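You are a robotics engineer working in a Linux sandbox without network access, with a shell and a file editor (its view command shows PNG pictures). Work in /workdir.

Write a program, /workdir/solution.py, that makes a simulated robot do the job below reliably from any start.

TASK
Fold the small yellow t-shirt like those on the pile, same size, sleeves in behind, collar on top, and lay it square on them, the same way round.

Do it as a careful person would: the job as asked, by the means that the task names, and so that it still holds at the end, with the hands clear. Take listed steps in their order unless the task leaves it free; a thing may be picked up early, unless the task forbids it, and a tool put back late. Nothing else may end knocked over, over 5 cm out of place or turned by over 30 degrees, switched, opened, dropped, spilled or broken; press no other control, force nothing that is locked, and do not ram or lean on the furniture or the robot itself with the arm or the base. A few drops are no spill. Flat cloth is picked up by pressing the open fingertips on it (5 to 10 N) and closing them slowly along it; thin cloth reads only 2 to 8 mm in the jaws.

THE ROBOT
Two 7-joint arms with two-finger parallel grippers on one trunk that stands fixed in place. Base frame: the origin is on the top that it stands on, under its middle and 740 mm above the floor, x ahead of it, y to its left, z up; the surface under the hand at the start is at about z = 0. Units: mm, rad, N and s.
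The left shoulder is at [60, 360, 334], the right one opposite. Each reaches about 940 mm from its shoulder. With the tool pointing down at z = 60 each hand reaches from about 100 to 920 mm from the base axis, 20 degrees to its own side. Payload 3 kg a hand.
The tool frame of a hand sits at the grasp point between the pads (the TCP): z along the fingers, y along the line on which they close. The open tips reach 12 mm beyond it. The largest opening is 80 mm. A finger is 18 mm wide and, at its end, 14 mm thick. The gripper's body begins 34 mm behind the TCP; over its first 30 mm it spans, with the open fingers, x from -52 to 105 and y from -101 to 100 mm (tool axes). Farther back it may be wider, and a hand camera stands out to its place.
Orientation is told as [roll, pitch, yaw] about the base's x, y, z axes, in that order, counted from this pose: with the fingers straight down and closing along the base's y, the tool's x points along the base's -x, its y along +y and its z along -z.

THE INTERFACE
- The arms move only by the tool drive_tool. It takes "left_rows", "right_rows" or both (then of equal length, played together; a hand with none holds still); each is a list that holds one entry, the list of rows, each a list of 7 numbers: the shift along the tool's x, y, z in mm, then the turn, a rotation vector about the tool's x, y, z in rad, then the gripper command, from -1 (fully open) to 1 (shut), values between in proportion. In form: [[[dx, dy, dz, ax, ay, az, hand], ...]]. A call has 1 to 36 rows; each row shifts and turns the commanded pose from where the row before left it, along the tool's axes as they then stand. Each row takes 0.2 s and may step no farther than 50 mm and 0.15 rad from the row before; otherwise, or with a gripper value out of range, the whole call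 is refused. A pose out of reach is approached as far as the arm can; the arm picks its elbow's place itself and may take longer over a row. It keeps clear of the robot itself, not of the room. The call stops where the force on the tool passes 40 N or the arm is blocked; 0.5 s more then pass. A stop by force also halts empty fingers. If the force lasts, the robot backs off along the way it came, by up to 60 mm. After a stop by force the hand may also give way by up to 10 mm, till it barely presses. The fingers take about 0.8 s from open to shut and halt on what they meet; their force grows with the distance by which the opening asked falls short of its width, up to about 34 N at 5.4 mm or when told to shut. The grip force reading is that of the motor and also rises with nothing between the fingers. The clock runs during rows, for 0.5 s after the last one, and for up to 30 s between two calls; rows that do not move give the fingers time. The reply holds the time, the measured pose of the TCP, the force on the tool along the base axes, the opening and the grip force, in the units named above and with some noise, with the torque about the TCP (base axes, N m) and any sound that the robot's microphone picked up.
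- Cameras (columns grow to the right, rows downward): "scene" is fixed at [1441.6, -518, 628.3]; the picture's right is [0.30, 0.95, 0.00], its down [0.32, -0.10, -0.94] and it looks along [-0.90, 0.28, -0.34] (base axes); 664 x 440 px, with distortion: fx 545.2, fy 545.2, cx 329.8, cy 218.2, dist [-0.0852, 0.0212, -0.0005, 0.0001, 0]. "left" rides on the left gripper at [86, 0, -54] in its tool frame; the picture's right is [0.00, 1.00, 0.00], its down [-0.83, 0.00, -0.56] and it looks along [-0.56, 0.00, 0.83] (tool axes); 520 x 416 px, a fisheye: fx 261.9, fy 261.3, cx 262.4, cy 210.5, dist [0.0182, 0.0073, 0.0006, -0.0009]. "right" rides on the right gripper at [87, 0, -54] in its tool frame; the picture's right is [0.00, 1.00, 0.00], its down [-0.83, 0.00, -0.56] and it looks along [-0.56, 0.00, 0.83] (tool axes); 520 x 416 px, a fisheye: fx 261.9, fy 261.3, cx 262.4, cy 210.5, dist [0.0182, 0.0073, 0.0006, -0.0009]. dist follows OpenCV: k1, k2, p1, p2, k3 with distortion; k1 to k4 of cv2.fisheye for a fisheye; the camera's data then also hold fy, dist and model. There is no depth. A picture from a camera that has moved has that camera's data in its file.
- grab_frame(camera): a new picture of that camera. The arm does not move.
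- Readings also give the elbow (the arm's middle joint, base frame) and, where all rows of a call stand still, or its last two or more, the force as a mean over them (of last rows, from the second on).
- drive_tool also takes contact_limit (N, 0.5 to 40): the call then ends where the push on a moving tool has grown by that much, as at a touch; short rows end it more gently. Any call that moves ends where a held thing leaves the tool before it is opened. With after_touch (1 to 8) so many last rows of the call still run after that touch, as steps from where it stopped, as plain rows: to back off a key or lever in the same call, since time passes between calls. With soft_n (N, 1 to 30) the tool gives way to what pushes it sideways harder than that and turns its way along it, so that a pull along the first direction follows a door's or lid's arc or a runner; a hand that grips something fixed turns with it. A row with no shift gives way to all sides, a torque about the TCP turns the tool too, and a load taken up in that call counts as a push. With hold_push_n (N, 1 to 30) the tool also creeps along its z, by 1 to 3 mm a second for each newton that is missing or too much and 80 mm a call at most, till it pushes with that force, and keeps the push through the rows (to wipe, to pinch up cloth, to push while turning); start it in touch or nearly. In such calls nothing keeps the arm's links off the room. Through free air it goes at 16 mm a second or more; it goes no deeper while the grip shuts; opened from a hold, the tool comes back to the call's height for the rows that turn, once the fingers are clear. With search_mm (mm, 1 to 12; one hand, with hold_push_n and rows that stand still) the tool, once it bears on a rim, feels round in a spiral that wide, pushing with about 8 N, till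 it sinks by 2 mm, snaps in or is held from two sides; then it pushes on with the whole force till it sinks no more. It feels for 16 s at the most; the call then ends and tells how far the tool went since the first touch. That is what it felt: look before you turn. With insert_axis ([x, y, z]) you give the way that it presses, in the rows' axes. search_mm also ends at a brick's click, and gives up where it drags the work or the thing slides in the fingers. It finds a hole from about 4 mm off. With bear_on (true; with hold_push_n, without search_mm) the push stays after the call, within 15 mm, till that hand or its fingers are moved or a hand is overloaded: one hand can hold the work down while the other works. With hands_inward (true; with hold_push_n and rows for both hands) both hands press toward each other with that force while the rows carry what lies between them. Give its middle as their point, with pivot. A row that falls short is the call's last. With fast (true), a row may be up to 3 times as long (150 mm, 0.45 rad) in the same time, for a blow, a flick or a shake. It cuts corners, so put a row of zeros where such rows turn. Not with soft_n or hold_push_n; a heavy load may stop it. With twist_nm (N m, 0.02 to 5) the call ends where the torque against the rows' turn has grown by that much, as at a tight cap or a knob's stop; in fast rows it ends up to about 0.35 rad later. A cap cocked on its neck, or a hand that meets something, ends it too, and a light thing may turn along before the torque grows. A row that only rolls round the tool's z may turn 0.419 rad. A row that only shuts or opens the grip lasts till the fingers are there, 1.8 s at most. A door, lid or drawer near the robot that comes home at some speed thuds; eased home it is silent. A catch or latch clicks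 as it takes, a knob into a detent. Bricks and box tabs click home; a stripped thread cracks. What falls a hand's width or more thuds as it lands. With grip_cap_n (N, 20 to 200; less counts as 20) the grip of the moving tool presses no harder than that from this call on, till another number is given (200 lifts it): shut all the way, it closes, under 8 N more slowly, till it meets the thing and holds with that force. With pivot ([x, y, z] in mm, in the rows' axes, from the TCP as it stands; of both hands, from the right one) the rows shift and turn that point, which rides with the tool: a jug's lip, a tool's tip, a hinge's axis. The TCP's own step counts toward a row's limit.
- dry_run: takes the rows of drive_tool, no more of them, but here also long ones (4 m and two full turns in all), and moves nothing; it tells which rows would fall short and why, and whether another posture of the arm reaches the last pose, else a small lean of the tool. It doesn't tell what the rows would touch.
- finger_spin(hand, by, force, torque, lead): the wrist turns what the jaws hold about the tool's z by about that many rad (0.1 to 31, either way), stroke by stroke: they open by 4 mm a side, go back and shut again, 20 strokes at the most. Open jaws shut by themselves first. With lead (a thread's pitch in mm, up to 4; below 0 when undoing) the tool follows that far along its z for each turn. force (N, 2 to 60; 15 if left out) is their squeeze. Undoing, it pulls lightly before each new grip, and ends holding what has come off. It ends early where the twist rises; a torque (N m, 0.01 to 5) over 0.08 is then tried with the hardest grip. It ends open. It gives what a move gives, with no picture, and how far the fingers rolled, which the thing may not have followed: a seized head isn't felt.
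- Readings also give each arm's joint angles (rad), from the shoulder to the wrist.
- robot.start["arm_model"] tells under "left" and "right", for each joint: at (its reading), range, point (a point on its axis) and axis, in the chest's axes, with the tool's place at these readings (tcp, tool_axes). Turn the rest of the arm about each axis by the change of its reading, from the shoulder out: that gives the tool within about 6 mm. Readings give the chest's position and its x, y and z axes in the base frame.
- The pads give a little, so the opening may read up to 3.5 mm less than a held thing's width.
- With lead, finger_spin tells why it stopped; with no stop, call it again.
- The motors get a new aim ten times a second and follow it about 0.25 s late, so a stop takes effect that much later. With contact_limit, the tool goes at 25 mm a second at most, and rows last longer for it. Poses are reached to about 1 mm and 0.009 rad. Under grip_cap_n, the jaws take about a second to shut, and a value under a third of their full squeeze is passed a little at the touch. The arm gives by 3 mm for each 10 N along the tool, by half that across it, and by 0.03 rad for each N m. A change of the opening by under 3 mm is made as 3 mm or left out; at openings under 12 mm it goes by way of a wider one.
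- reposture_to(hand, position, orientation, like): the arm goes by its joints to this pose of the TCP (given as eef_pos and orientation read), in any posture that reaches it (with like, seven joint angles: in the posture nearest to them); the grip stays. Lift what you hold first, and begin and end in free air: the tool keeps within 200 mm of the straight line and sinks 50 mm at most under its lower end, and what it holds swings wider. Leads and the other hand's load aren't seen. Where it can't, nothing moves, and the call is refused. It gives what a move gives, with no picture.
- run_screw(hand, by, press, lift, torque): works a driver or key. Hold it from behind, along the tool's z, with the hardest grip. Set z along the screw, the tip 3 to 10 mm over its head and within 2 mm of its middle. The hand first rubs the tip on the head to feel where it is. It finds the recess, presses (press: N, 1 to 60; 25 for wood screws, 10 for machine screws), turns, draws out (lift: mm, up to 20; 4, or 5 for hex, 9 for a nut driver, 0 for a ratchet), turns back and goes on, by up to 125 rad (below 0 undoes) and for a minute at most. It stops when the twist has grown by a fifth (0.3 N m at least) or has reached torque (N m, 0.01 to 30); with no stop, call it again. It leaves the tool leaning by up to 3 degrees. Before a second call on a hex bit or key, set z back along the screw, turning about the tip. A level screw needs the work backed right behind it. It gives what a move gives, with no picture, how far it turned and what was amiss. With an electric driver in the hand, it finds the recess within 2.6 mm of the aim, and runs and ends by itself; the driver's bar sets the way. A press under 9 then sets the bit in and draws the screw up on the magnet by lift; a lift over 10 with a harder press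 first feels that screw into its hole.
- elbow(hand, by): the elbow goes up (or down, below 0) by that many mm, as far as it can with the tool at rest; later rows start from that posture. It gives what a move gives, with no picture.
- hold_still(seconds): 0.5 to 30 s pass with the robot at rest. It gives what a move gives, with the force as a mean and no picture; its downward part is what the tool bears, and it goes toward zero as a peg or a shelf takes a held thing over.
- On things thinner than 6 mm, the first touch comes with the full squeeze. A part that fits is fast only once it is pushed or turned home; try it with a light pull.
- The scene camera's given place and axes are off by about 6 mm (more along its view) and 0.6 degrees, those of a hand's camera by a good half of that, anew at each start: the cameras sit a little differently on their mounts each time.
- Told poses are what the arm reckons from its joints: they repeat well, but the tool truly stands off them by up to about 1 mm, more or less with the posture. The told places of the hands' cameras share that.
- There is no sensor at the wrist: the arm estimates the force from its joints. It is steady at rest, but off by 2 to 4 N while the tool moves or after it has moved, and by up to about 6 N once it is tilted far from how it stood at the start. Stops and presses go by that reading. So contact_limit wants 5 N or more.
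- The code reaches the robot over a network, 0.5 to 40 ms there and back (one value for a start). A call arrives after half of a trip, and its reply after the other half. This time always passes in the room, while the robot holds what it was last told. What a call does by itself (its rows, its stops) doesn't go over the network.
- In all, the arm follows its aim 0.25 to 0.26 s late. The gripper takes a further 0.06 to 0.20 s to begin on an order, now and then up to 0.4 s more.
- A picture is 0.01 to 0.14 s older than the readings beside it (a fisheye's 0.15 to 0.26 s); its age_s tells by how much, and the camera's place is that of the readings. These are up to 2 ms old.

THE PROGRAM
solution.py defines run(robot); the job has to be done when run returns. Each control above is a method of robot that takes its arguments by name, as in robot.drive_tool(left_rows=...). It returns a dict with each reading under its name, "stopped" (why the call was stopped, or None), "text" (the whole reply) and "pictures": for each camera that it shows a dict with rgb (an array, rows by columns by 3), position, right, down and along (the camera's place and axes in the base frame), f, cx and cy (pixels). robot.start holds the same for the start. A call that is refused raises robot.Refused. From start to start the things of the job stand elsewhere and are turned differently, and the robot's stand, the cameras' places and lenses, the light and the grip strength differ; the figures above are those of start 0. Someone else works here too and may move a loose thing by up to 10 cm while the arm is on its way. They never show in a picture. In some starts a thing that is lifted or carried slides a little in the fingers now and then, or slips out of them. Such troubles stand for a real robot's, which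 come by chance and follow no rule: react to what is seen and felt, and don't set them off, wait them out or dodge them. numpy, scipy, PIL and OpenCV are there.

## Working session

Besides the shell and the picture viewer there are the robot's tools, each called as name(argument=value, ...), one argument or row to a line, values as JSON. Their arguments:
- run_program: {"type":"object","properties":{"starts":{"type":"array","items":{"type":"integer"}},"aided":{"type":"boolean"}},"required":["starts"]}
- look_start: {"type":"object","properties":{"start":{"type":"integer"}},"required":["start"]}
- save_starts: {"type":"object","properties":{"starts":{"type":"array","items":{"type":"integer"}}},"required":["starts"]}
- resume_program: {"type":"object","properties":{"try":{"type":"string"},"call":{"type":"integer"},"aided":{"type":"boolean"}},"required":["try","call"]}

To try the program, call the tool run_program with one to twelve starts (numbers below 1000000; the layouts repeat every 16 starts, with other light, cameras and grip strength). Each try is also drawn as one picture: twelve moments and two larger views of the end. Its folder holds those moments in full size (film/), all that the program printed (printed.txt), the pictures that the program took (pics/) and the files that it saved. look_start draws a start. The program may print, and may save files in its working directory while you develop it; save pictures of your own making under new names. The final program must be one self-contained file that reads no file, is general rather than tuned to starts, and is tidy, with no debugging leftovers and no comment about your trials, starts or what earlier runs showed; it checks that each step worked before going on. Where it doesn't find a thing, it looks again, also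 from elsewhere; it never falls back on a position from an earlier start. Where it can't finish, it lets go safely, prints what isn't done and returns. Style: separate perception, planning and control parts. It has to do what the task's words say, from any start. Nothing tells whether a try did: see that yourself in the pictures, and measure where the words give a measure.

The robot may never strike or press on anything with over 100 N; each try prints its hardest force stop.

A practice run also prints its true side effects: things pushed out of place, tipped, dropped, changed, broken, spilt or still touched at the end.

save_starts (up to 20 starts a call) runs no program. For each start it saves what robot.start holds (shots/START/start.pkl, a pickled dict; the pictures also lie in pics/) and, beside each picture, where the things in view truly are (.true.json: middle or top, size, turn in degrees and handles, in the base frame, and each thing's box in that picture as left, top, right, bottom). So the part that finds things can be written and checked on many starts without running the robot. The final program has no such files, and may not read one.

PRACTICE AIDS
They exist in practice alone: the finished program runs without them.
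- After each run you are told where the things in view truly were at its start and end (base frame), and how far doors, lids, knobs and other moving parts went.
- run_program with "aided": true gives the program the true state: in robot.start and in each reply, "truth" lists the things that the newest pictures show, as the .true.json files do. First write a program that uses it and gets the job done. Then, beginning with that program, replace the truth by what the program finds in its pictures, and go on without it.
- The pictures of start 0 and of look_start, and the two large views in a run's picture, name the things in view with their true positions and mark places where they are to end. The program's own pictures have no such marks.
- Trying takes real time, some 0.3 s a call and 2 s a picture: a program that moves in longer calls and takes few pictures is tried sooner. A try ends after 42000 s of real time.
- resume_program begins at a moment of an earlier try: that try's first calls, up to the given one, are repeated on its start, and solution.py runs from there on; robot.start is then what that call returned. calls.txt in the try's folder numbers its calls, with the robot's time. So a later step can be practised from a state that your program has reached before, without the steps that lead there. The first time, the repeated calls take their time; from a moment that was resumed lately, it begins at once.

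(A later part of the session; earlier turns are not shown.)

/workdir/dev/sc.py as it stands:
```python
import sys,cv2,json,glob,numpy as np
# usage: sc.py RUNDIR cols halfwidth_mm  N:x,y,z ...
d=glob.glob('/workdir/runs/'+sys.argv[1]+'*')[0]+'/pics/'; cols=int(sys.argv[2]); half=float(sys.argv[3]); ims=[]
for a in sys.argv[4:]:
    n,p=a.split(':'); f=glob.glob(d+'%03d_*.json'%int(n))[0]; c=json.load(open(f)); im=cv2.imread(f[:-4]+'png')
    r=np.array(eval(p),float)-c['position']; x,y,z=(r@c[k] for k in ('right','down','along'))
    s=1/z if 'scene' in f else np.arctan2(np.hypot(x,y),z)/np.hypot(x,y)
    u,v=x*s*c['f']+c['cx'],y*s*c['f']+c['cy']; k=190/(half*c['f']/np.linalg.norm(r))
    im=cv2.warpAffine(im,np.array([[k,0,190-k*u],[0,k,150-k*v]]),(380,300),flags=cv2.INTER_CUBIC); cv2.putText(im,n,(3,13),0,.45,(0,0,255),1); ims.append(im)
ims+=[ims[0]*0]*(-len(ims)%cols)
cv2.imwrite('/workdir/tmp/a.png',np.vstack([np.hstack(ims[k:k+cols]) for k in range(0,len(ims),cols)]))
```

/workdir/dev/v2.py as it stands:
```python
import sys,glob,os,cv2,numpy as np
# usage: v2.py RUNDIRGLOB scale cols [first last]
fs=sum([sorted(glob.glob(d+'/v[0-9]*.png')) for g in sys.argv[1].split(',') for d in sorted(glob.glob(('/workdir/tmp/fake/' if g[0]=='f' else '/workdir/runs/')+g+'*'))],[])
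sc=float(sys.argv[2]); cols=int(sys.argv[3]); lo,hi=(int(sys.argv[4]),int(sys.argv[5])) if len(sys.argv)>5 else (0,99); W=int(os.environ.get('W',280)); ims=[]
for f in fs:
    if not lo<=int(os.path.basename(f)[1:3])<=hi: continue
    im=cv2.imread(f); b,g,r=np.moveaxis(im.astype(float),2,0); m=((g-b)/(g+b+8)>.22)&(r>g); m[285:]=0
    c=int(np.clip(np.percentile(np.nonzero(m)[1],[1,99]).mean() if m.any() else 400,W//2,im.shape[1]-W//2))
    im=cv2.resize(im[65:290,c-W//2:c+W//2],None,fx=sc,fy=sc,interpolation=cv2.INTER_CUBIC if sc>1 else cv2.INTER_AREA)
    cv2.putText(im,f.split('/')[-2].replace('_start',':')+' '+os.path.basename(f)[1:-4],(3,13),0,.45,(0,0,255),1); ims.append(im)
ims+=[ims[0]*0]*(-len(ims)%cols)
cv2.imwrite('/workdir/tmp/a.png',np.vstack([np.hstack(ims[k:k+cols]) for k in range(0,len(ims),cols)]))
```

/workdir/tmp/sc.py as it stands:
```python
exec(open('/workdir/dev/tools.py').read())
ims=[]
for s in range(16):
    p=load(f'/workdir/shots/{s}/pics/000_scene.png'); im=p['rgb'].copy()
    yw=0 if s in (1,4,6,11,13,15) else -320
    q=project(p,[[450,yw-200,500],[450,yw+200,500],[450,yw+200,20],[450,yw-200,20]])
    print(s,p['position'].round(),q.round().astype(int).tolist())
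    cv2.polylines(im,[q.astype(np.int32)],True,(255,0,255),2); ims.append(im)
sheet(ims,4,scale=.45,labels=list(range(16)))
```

```bash
cd /workdir; cat runs/020_start12/log.txt; ls runs/020_start12/pics | grep png | tr '\n' ' '; tail -25 runs/020_start12/calls.txt | tr '\n' ';'; python3 dev/v2.py 020 1.3 3
```

```text
   box 418.0 172.0 full 429.0 175.0 angle 93.3 centre [ 296. -337.]
   truth [[239, -128, 8], [338, -126, 12], [352, -454, 18], [327, -464, 7]] neck [333, -547, 2] open 0.51 top 37.0
   strain 0.31
pressed #4 t=194.1 real=130 l: [214, -151, 16] F[-0.3, -1.1, 9.6] w5.1 r: [350, -142, 18] F[-2.1, -3.6, 12.5] w4.4
   strain 0.38
top #5 t=196.8 real=167 l: [318, -99, 200] F[-0.4, 0.7, -3.2] w3.6 r: [452, -120, 200] F[-0.6, -1.8, -1.9] w3.4
   truth [[346, -91, 205], [440, -116, 188], [362, -333, 19], [335, -333, 7]] neck [308, -413, 2] open 0.41 top 216.0
   end -373.0 hands -55.0
   strain 0.23
folded #9 t=200.1 real=222 l: [285, -329, 39] F[-0.9, -1.1, 0.9] w4.0 r: [421, -348, 38] F[-1.3, 0.2, 0.1] w3.4
   strain 0.15
   ~ elbow left t 205.8 [0.3, -0.2, 0.7, 2.0, 0.2, 1.3, -0.7]
   box 221.0 182.0 full 231.0 207.0 angle 73.5 centre [ 329. -302.]
   truth [[303, -343, 41], [415, -360, 28], [365, -347, 20], [334, -342, 7]] neck [309, -421, 2] open 0.3 top 54.0
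   strain 0.33
pressed #18 t=220.4 real=477 l: [284, -191, 17] F[-1.2, -1.0, 10.1] w6.3 r: [414, -226, 22] F[-2.3, -3.1, 12.8] w7.6
   strain 0.44
hung #20 t=223.8 real=539 l: [248, -304, 314] F[-2.7, -0.2, -0.2] w4.6 r: [381, -344, 316] F[-2.9, -0.6, -1.0] w7.0
   strain 0.76
   strain 2.73
131_right.png 132_left.png 133_right.png 138_scene.png 139_left.png 140_right.png 142_scene.png 146_left.png 147_right.png 148_scene.png 152_scene.png 154_scene.png 155_right.png 157_scene.png 105 181.7 s grab_frame;106 181.7 s grab_frame;107 181.7 s grab_frame;108 186.6 s drive_tool;109 194.1 s drive_tool;110 196.8 s drive_tool;111 196.8 s grab_frame;112 196.8 s grab_frame;113 196.8 s grab_frame;114 200.1 s drive_tool;115 200.1 s grab_frame;116 201.8 s drive_tool;117 204.9 s drive_tool;118 205.8 s elbow;119 205.8 s grab_frame;120 205.8 s grab_frame;121 205.9 s grab_frame;122 209.9 s drive_tool;123 220.4 s drive_tool;124 220.4 s grab_frame;125 223.8 s drive_tool;126 223.8 s grab_frame;127 223.8 s grab_frame;128 229.2 s drive_tool;129 229.2 s grab_frame;
```

View /workdir/tmp/a.png

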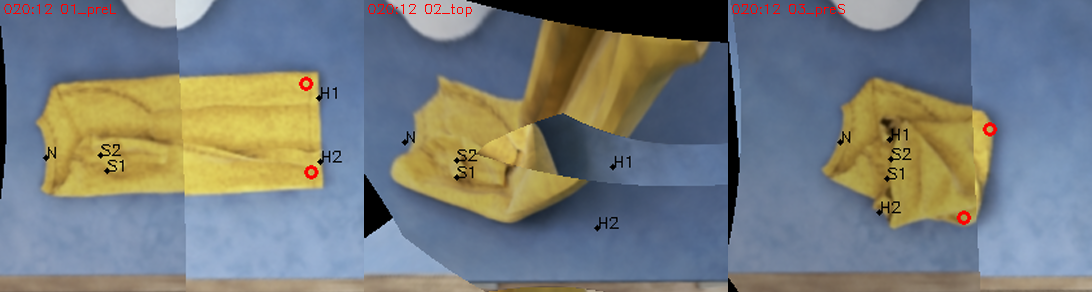

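```bash
cd /workdir; python3 dev/sc.py 020 3 230 138:370,-200,130 142:350,-280,60 148:330,-300,30 152:340,-220,50 154:320,-320,220 157:330,-20,230
```

```text
(no output)
```

View /workdir/tmp/a.png

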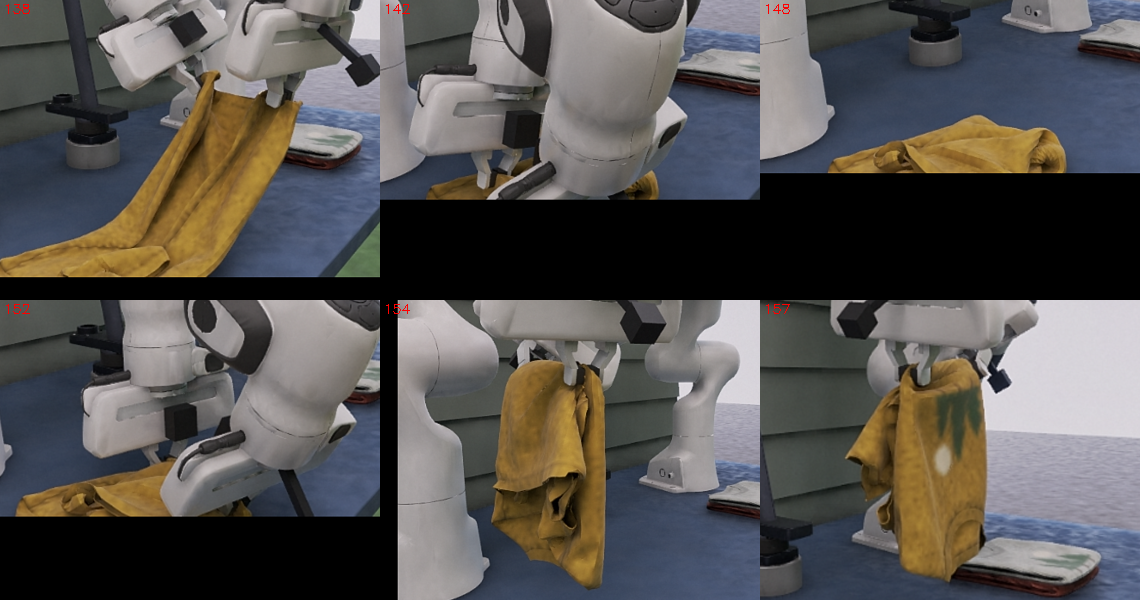

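```bash
cd /workdir; cat dev/off.py dev/build.py; ls runs/016_start4/pics | head -8; ls runs/014_start3/pics | head -6; ls runs/015_start8/pics | head -6; python3 - <<'E'
import cv2,numpy as np,glob
ims=[]
for s in (8,0,2,4,15):
    im=cv2.imread(glob.glob(f'/workdir/runs/016_start{s}/v01*')[0])[20:310,420:800]; ims.append(im)
f=sorted(glob.glob('/workdir/runs/016_start4/pics/*left.png'))[1]
ims.append(cv2.resize(cv2.imread(f),(380,290)))
cv2.imwrite('/workdir/tmp/a.png',np.vstack([np.hstack(ims[:3]),np.hstack(ims[3:])]))
E
```

```text
exec(open('/workdir/dev/tools.py').read()); ld=load; sh=sheet
for f in sorted(glob.glob('/workdir/src/[1-3]*.py')): exec(open(f).read())
def looks(run):
    """pairs of hand pictures taken one after the other"""
    fs=[f for f in sorted(glob.glob(run+'/pics/*_left.png')) if not os.path.basename(f).startswith('000')]; out=[]
    for f in fs:
        n=int(os.path.basename(f)[:3]); g=run+'/pics/%03d_right.png'%(n+1)
        if os.path.exists(g): out.append((n,[ld(f),ld(g)]))
    return out
import sys, json, pickle
model = json.dumps(pickle.load(open('/workdir/shots/0/start.pkl', 'rb'))['arm_model'])
open('/workdir/solution.py', 'w').write(''.join(open(f).read() for f in sys.argv[1:]).replace('MODELHERE', model))
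compile(open('/workdir/solution.py').read(), 's', 'exec')
000_left.json
000_left.png
000_right.json
000_right.png
000_scene.json
000_scene.png
007_left.json
007_left.png
000_left.json
000_left.png
000_right.json
000_right.png
000_scene.json
000_scene.pngls: cannot access 'runs/014_start3/pics': No such file or directory
```

View /workdir/tmp/a.png

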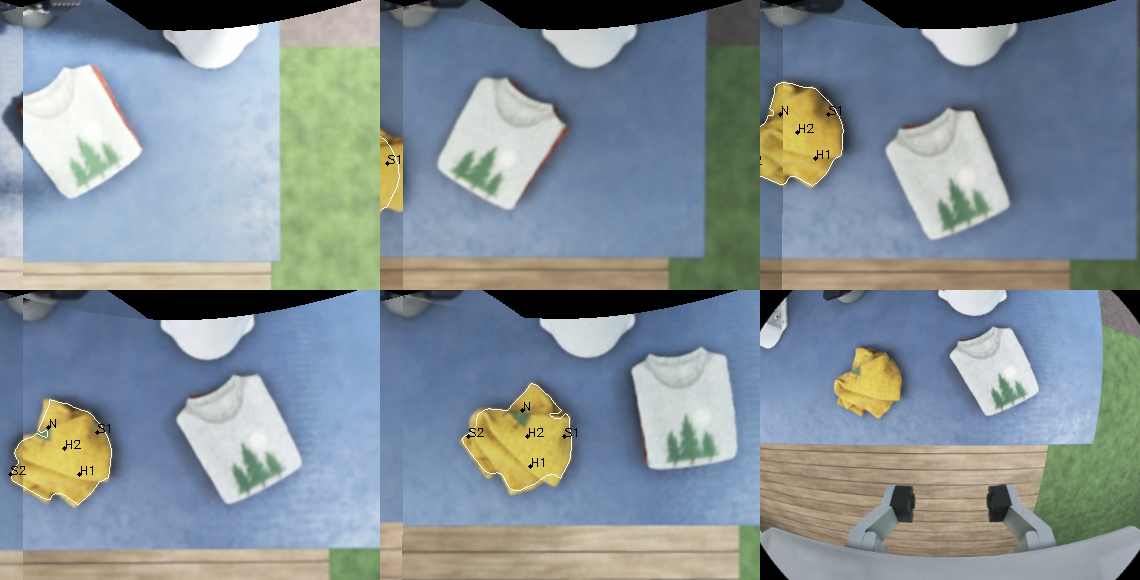

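```bash
cd /workdir; ls -la . src dev sim tmp | head -150; wc -l src/*.py dev/*.py
```

```text
.:
total 88
drwxr-xr-x 10 agent agent  4096 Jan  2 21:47 .
drwxr-xr-x 22 root  root   4096 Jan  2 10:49 ..
drwxr-xr-x  2 agent agent  4096 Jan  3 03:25 dev
drwxr-xr-x  2 agent agent  4096 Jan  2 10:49 pics
drwxr-xr-x 63 agent agent  4096 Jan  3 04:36 runs
drwxr-xr-x 18 agent agent  4096 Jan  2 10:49 shots
drwxr-xr-x  2 agent agent  4096 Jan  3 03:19 sim
-rw-r--r--  1 agent agent 45234 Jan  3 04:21 solution.py
drwxr-xr-x  2 agent agent  4096 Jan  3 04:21 src
drwxr-xr-x  3 agent agent  4096 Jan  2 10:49 start0
drwxr-xr-x  5 agent agent  4096 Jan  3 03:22 tmp

dev:
total 160
drwxr-xr-x  2 agent agent 4096 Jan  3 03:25 .
drwxr-xr-x 10 agent agent 4096 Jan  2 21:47 ..
-rw-r--r--  1 agent agent   70 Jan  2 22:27 b.sh
-rw-r--r--  1 agent agent 4888 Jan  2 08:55 base.py
-rw-r--r--  1 agent agent  285 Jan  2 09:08 build.py
-rw-r--r--  1 agent agent 3303 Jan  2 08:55 cam.py
-rw-r--r--  1 agent agent 1973 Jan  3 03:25 coll.py
-rw-r--r--  1 agent agent 4148 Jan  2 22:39 dbg.py
-rw-r--r--  1 agent agent  745 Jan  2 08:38 e1.py
-rw-r--r--  1 agent agent 1950 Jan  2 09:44 e10.py
-rw-r--r--  1 agent agent 3106 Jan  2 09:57 e11.py
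-rw-r--r--  1 agent agent 6065 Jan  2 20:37 e12.py
-rw-r--r--  1 agent agent 3159 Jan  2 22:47 e13.py
-rw-r--r--  1 agent agent 5547 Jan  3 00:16 e14.py
-rw-r--r--  1 agent agent 4696 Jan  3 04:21 e15.py
-rw-r--r--  1 agent agent 1199 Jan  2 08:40 e2.py
-rw-r--r--  1 agent agent  264 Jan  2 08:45 e3.py
-rw-r--r--  1 agent agent  824 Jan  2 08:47 e4.py
-rw-r--r--  1 agent agent 2323 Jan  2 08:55 e5.py
-rw-r--r--  1 agent agent 2097 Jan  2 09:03 e6.py
-rw-r--r--  1 agent agent 1789 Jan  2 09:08 e7.py
-rw-r--r--  1 agent agent 1071 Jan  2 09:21 e8.py
-rw-r--r--  1 agent agent 1231 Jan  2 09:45 e9.py
-rw-r--r--  1 agent agent 3699 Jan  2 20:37 fake.py
-rw-r--r--  1 agent agent  815 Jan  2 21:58 fitreal.py
-rw-r--r--  1 agent agent 2247 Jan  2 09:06 iksim.py
-rw-r--r--  1 agent agent 1098 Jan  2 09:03 kin.py
-rw-r--r--  1 agent agent 1911 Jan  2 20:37 lib7.py
-rw-r--r--  1 agent agent  494 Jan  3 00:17 off.py
-rw-r--r--  1 agent agent  622 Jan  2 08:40 pics.py
-rw-r--r--  1 agent agent 1088 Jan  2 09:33 q.py
-rw-r--r--  1 agent agent  886 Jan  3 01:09 sc.py
-rw-r--r--  1 agent agent 1615 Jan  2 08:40 tools.py
-rw-r--r--  1 agent agent 1085 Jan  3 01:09 v2.py
-rw-r--r--  1 agent agent 1434 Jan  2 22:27 views.py

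sim:
total 104
drwxr-xr-x  2 agent agent  4096 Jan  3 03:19 .
drwxr-xr-x 10 agent agent  4096 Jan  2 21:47 ..
-rw-r--r--  1 agent agent  5456 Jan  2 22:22 acts.py
-rw-r--r--  1 agent agent 20821 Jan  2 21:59 cloth.py
-rw-r--r--  1 agent agent  1488 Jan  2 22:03 e1.py
-rw-r--r--  1 agent agent 13250 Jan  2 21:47 jit.py
-rw-r--r--  1 agent agent  3665 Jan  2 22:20 learn.py
-rw-r--r--  1 agent agent  3623 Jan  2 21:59 pol1.py
-rw-r--r--  1 agent agent   704 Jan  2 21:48 t1.py
-rw-r--r--  1 agent agent  1061 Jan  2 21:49 t2.py
-rw-r--r--  1 agent agent  1811 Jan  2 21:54 t3.py
-rw-r--r--  1 agent agent  1269 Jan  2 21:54 t4.py
-rw-r--r--  1 agent agent  2624 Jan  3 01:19 t5.py
-rw-r--r--  1 agent agent   927 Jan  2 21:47 t_jit.py
-rw-r--r--  1 agent agent  8757 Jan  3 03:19 try.py

src:
total 56
drwxr-xr-x  2 agent agent 4096 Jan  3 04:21 .
drwxr-xr-x 10 agent agent 4096 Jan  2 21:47 ..
-rw-r--r--  1 agent agent 1517 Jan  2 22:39 10_geometry.py
-rw-r--r--  1 agent agent 3114 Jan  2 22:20 20_vision.py
-rw-r--r--  1 agent agent 1046 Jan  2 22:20 22_table.py
-rw-r--r--  1 agent agent 8048 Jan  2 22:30 25_pattern.py
-rw-r--r--  1 agent agent 2999 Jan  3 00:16 30_planning.py
-rw-r--r--  1 agent agent 7965 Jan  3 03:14 35_kinematics.py
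-rw-r--r--  1 agent agent 4160 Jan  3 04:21 40_control.py
-rw-r--r--  1 agent agent 6029 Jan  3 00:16 45_handling.py

tmp:
total 9612
drwxr-xr-x  5 agent agent    4096 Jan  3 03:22 .
drwxr-xr-x 10 agent agent    4096 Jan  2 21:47 ..
-rw-r--r--  1 agent agent  729852 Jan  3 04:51 a.png
-rw-r--r--  1 agent agent 3260328 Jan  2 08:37 all0.png
-rw-r--r--  1 agent agent 3076038 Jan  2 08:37 all1.png
-rw-r--r--  1 agent agent  562659 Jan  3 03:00 b.png
drwxr-xr-x 10 agent agent    4096 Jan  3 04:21 fake
drwxr-xr-x  2 agent agent    4096 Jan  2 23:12 learn
-rw-r--r--  1 agent agent   14932 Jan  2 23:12 learn_a.txt
-rw-r--r--  1 agent agent    4182 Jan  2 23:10 learn_b.txt
-rw-r--r--  1 agent agent    1925 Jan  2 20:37 log.txt
-rw-r--r--  1 agent agent     936 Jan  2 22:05 o1
-rw-r--r--  1 agent agent     963 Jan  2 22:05 o2
-rw-r--r--  1 agent agent    1242 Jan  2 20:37 patch.py
-rw-r--r--  1 agent agent    1593 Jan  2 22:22 pc.py
-rw-r--r--  1 agent agent     867 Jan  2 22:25 pd.py
-rw-r--r--  1 agent agent    1466 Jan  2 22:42 pk.py
-rw-r--r--  1 agent agent    1382 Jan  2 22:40 pl.py
-rw-r--r--  1 agent agent    1139 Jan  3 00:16 pp.py
-rw-r--r--  1 agent agent    1056 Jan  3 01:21 pq.py
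-rw-r--r--  1 agent agent    2048 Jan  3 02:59 pr.py
-rw-r--r--  1 agent agent     283 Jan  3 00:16 pre.py
-rw-r--r--  1 agent agent     468 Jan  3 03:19 pre2.py
-rw-r--r--  1 agent agent     287 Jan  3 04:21 pre3.py
-rw-r--r--  1 agent agent     864 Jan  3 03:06 ps.py
-rw-r--r--  1 agent agent    1087 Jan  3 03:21 pt.py
-rw-r--r--  1 agent agent    2196 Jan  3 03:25 pu.py
-rw-r--r--  1 agent agent     462 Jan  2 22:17 sc.py
drwxr-xr-x  2 agent agent    4096 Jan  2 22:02 states
-rw-r--r--  1 agent agent     493 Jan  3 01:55 t.py
-rw-r--r--  1 agent agent  218689 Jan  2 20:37 v01_s1turn.png
-rw-r--r--  1 agent agent  295516 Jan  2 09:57 v01_start.png
-rw-r--r--  1 agent agent  218689 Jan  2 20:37 v02_s2turn.png
-rw-r--r--  1 agent agent  295902 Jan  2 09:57 v02_trail1.png
-rw-r--r--  1 agent agent  244752 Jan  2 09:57 v03_trail2.png
-rw-r--r--  1 agent agent  245938 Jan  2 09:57 v04_diag.png
-rw-r--r--  1 agent agent  243292 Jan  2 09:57 v05_turn.png
-rw-r--r--  1 agent agent  296948 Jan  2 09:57 v06_foldA.png
-rw-r--r--  1 agent agent    1372 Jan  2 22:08 z.py
    65 src/10_geometry.py
    63 src/20_vision.py
    25 src/22_table.py
   144 src/25_pattern.py
    66 src/30_planning.py
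   131 src/35_kinematics.py
    96 src/40_control.py
   130 src/45_handling.py
   122 dev/base.py
     4 dev/build.py
    86 dev/cam.py
    22 dev/coll.py
   104 dev/dbg.py
    19 dev/e1.py
    39 dev/e10.py
    73 dev/e11.py
   128 dev/e12.py
    63 dev/e13.py
    93 dev/e14.py
    76 dev/e15.py
    26 dev/e2.py
     7 dev/e3.py
    20 dev/e4.py
    61 dev/e5.py
    28 dev/e6.py
    41 dev/e7.py
    24 dev/e8.py
    30 dev/e9.py
    59 dev/fake.py
    11 dev/fitreal.py
    40 dev/iksim.py
    30 dev/kin.py
    65 dev/lib7.py
     9 dev/off.py
    10 dev/pics.py
    16 dev/q.py
    11 dev/sc.py
    28 dev/tools.py
    12 dev/v2.py
    25 dev/views.py
  2102 total
```

```bash
cd /workdir; cat src/10_geometry.py src/20_vision.py src/22_table.py
```

```text
from collections import namedtuple

import numpy as np
import cv2
from scipy import ndimage
from scipy.spatial.transform import Rotation

HANDS = ("left", "right")
OTHER = {"left": "right", "right": "left"}
SIDE = {"left": 1, "right": -1}
SHOULDER = {"left": np.array([60.0, 360.0, 334.0]), "right": np.array([60.0, -360.0, 334.0])}
DOWN = np.diag([-1.0, 1.0, -1.0])


class Trouble(Exception):
    """A step did not go as planned."""


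# ---------------------------------------------------------------- geometry

def norm(v):
    return np.linalg.norm(v, axis=-1)


def unit(v):
    v = np.asarray(v, float)
    return v / np.maximum(norm(v), 1e-9)[..., None]


def perp(v):
    return np.array([-v[1], v[0]])


def cross2(a, b):
    return a[..., 0] * b[..., 1] - a[..., 1] * b[..., 0]


def turned(points, angle):
    c, s = np.cos(angle), np.sin(angle)
    return np.stack([c * points[..., 0] - s * points[..., 1], s * points[..., 0] + c * points[..., 1]], -1)


def heading(angle):
    return np.array([np.cos(angle), np.sin(angle)])


def angle_of(v):
    return np.arctan2(v[1], v[0])


def wrap(angle, period=2 * np.pi):
    return (angle + period / 2) % period - period / 2


def at(xy, z):
    return np.array([xy[0], xy[1], z], float)


def rpy(roll=0.0, pitch=0.0, yaw=0.0):
    return Rotation.from_euler("xyz", [roll, pitch, yaw]).as_matrix() @ DOWN


def turn_between(a, b):
    """Rotation vector, in the axes of frame a, that leads to frame b."""
    return Rotation.from_matrix(a.T @ b).as_rotvec()


# ---------------------------------------------------------------- perception: pictures

BOX, RES = (-40, 660, -900, 800), 2.0      # the part of the room that is mapped (x from, to; y from, to), mm a cell
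GRID = np.stack(np.meshgrid(np.arange(*BOX[:2], RES), np.arange(*BOX[2:], RES), indexing="ij"), -1)
LENS_LIMIT = 1.04           # rad from the axis of a hand's camera
FINGERS_FROM = 0.22         # rad below that axis


def project(picture, points):
    """Pixels of points in the picture of a hand's camera, and whether the points are in free view."""
    ray = points - picture["position"]
    x, y, z = (ray @ np.asarray(picture[axis]) for axis in ("right", "down", "along"))
    radius = np.maximum(np.hypot(x, y), 1e-9)
    angle = np.arctan2(radius, z)
    scale = angle * np.polyval([*picture["dist"][::-1], 1], angle ** 2) / radius
    column, row = x * scale * picture["f"] + picture["cx"], y * scale * picture["fy"] + picture["cy"]
    free = (angle < LENS_LIMIT) & (y * scale < FINGERS_FROM) & (row > 1)
    return column, row, free & (column > 1) & (column < picture["rgb"].shape[1] - 2)


def largest(mask):
    labels, count = ndimage.label(mask)
    return labels == 1 + np.argmax(np.bincount(labels.ravel())[1:]) if count else mask


def contrast(a, b):
    return (a - b) / (a + b + 8)


class View:
    """Pictures laid onto a level plane. Each cell has the colour of the camera that looks most steeply at it."""

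    def __init__(self, pictures, height=4.0):
        self.pictures = pictures
        points = np.dstack([GRID, np.full(GRID.shape[:2], height)])
        colours, self.free, steep = [], [], []
        for picture in pictures:
            column, row, free = project(picture, points)
            colour = cv2.remap(picture["rgb"], column.astype(np.float32), row.astype(np.float32), cv2.INTER_LINEAR)
            colours.append(cv2.GaussianBlur(colour.astype(np.float32), (0, 0), 0.7))
            self.free.append(free)
            steep.append(free * unit(picture["position"] - points)[..., 2])
        self.colours, self.free = np.array(colours), np.array(self.free)
        self.seen = self.free.any(0)
        self.rgb = np.take_along_axis(self.colours, np.argmax(steep, 0)[None, ..., None], 0)[0] * self.seen[..., None]

    def agreed(self, masks):
        """The cells that belong to a mask in every picture that shows them."""
        return (masks | ~self.free).all(0) & self.seen

    def shirt(self, table):
        """The cells that the yellow shirt covers, its print included."""
        red, green, blue = np.moveaxis(self.colours, -1, 0)
        warm, leaf = contrast(green, blue), contrast(green, red)
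        inside = table.holds(GRID, -6)
        core = largest(ndimage.binary_opening(self.agreed((warm > 0.2) & (leaf < 0.03) & (leaf > -0.22)) & inside))
        if core.sum() * RES ** 2 < 6000:
            return None
        away = ndimage.distance_transform_edt(~core) * RES
        rim = ((warm > 0.13) & (away <= 4)) | ((warm > 0.05) & (leaf > 0.03) & (away < 50))
        return ndimage.binary_fill_holes(largest(core | (self.agreed(rim) & inside)))


class Table:
    """The top that the robot stands on: its front edge and its two ends."""

    def __init__(self, front, right, left):
        self.front, self.right, self.left = front, right, left

    def holds(self, points, margin=0.0):
        x, y = points[..., 0], points[..., 1]
        return (x < self.front - margin) & (y > self.right + margin) & (y < self.left - margin)


def find_table(view):
    red, _, blue = np.moveaxis(view.rgb, -1, 0)
    tint = contrast(blue, red)
    near = view.seen & (GRID[..., 0] > 150) & (GRID[..., 0] < 400) & (np.abs(GRID[..., 1]) < 450)
    top = largest(ndimage.binary_opening(tint > 0.35 * np.median(tint[near]), iterations=2))
    columns = top.any(0) & view.seen[GRID[:, 0, 0] > 550].any(0)
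    if columns.sum() * RES < 400:
        return None
    fronts = np.where(top, GRID[..., 0], -np.inf).max(0)[columns]
    front = np.percentile(fronts, 60)
    across = GRID[0, :, 1][top[(GRID[:, 0, 0] > 200) & (GRID[:, 0, 0] < front)].sum(0) > 10]
    return Table(front, across.min(), across.max())
```

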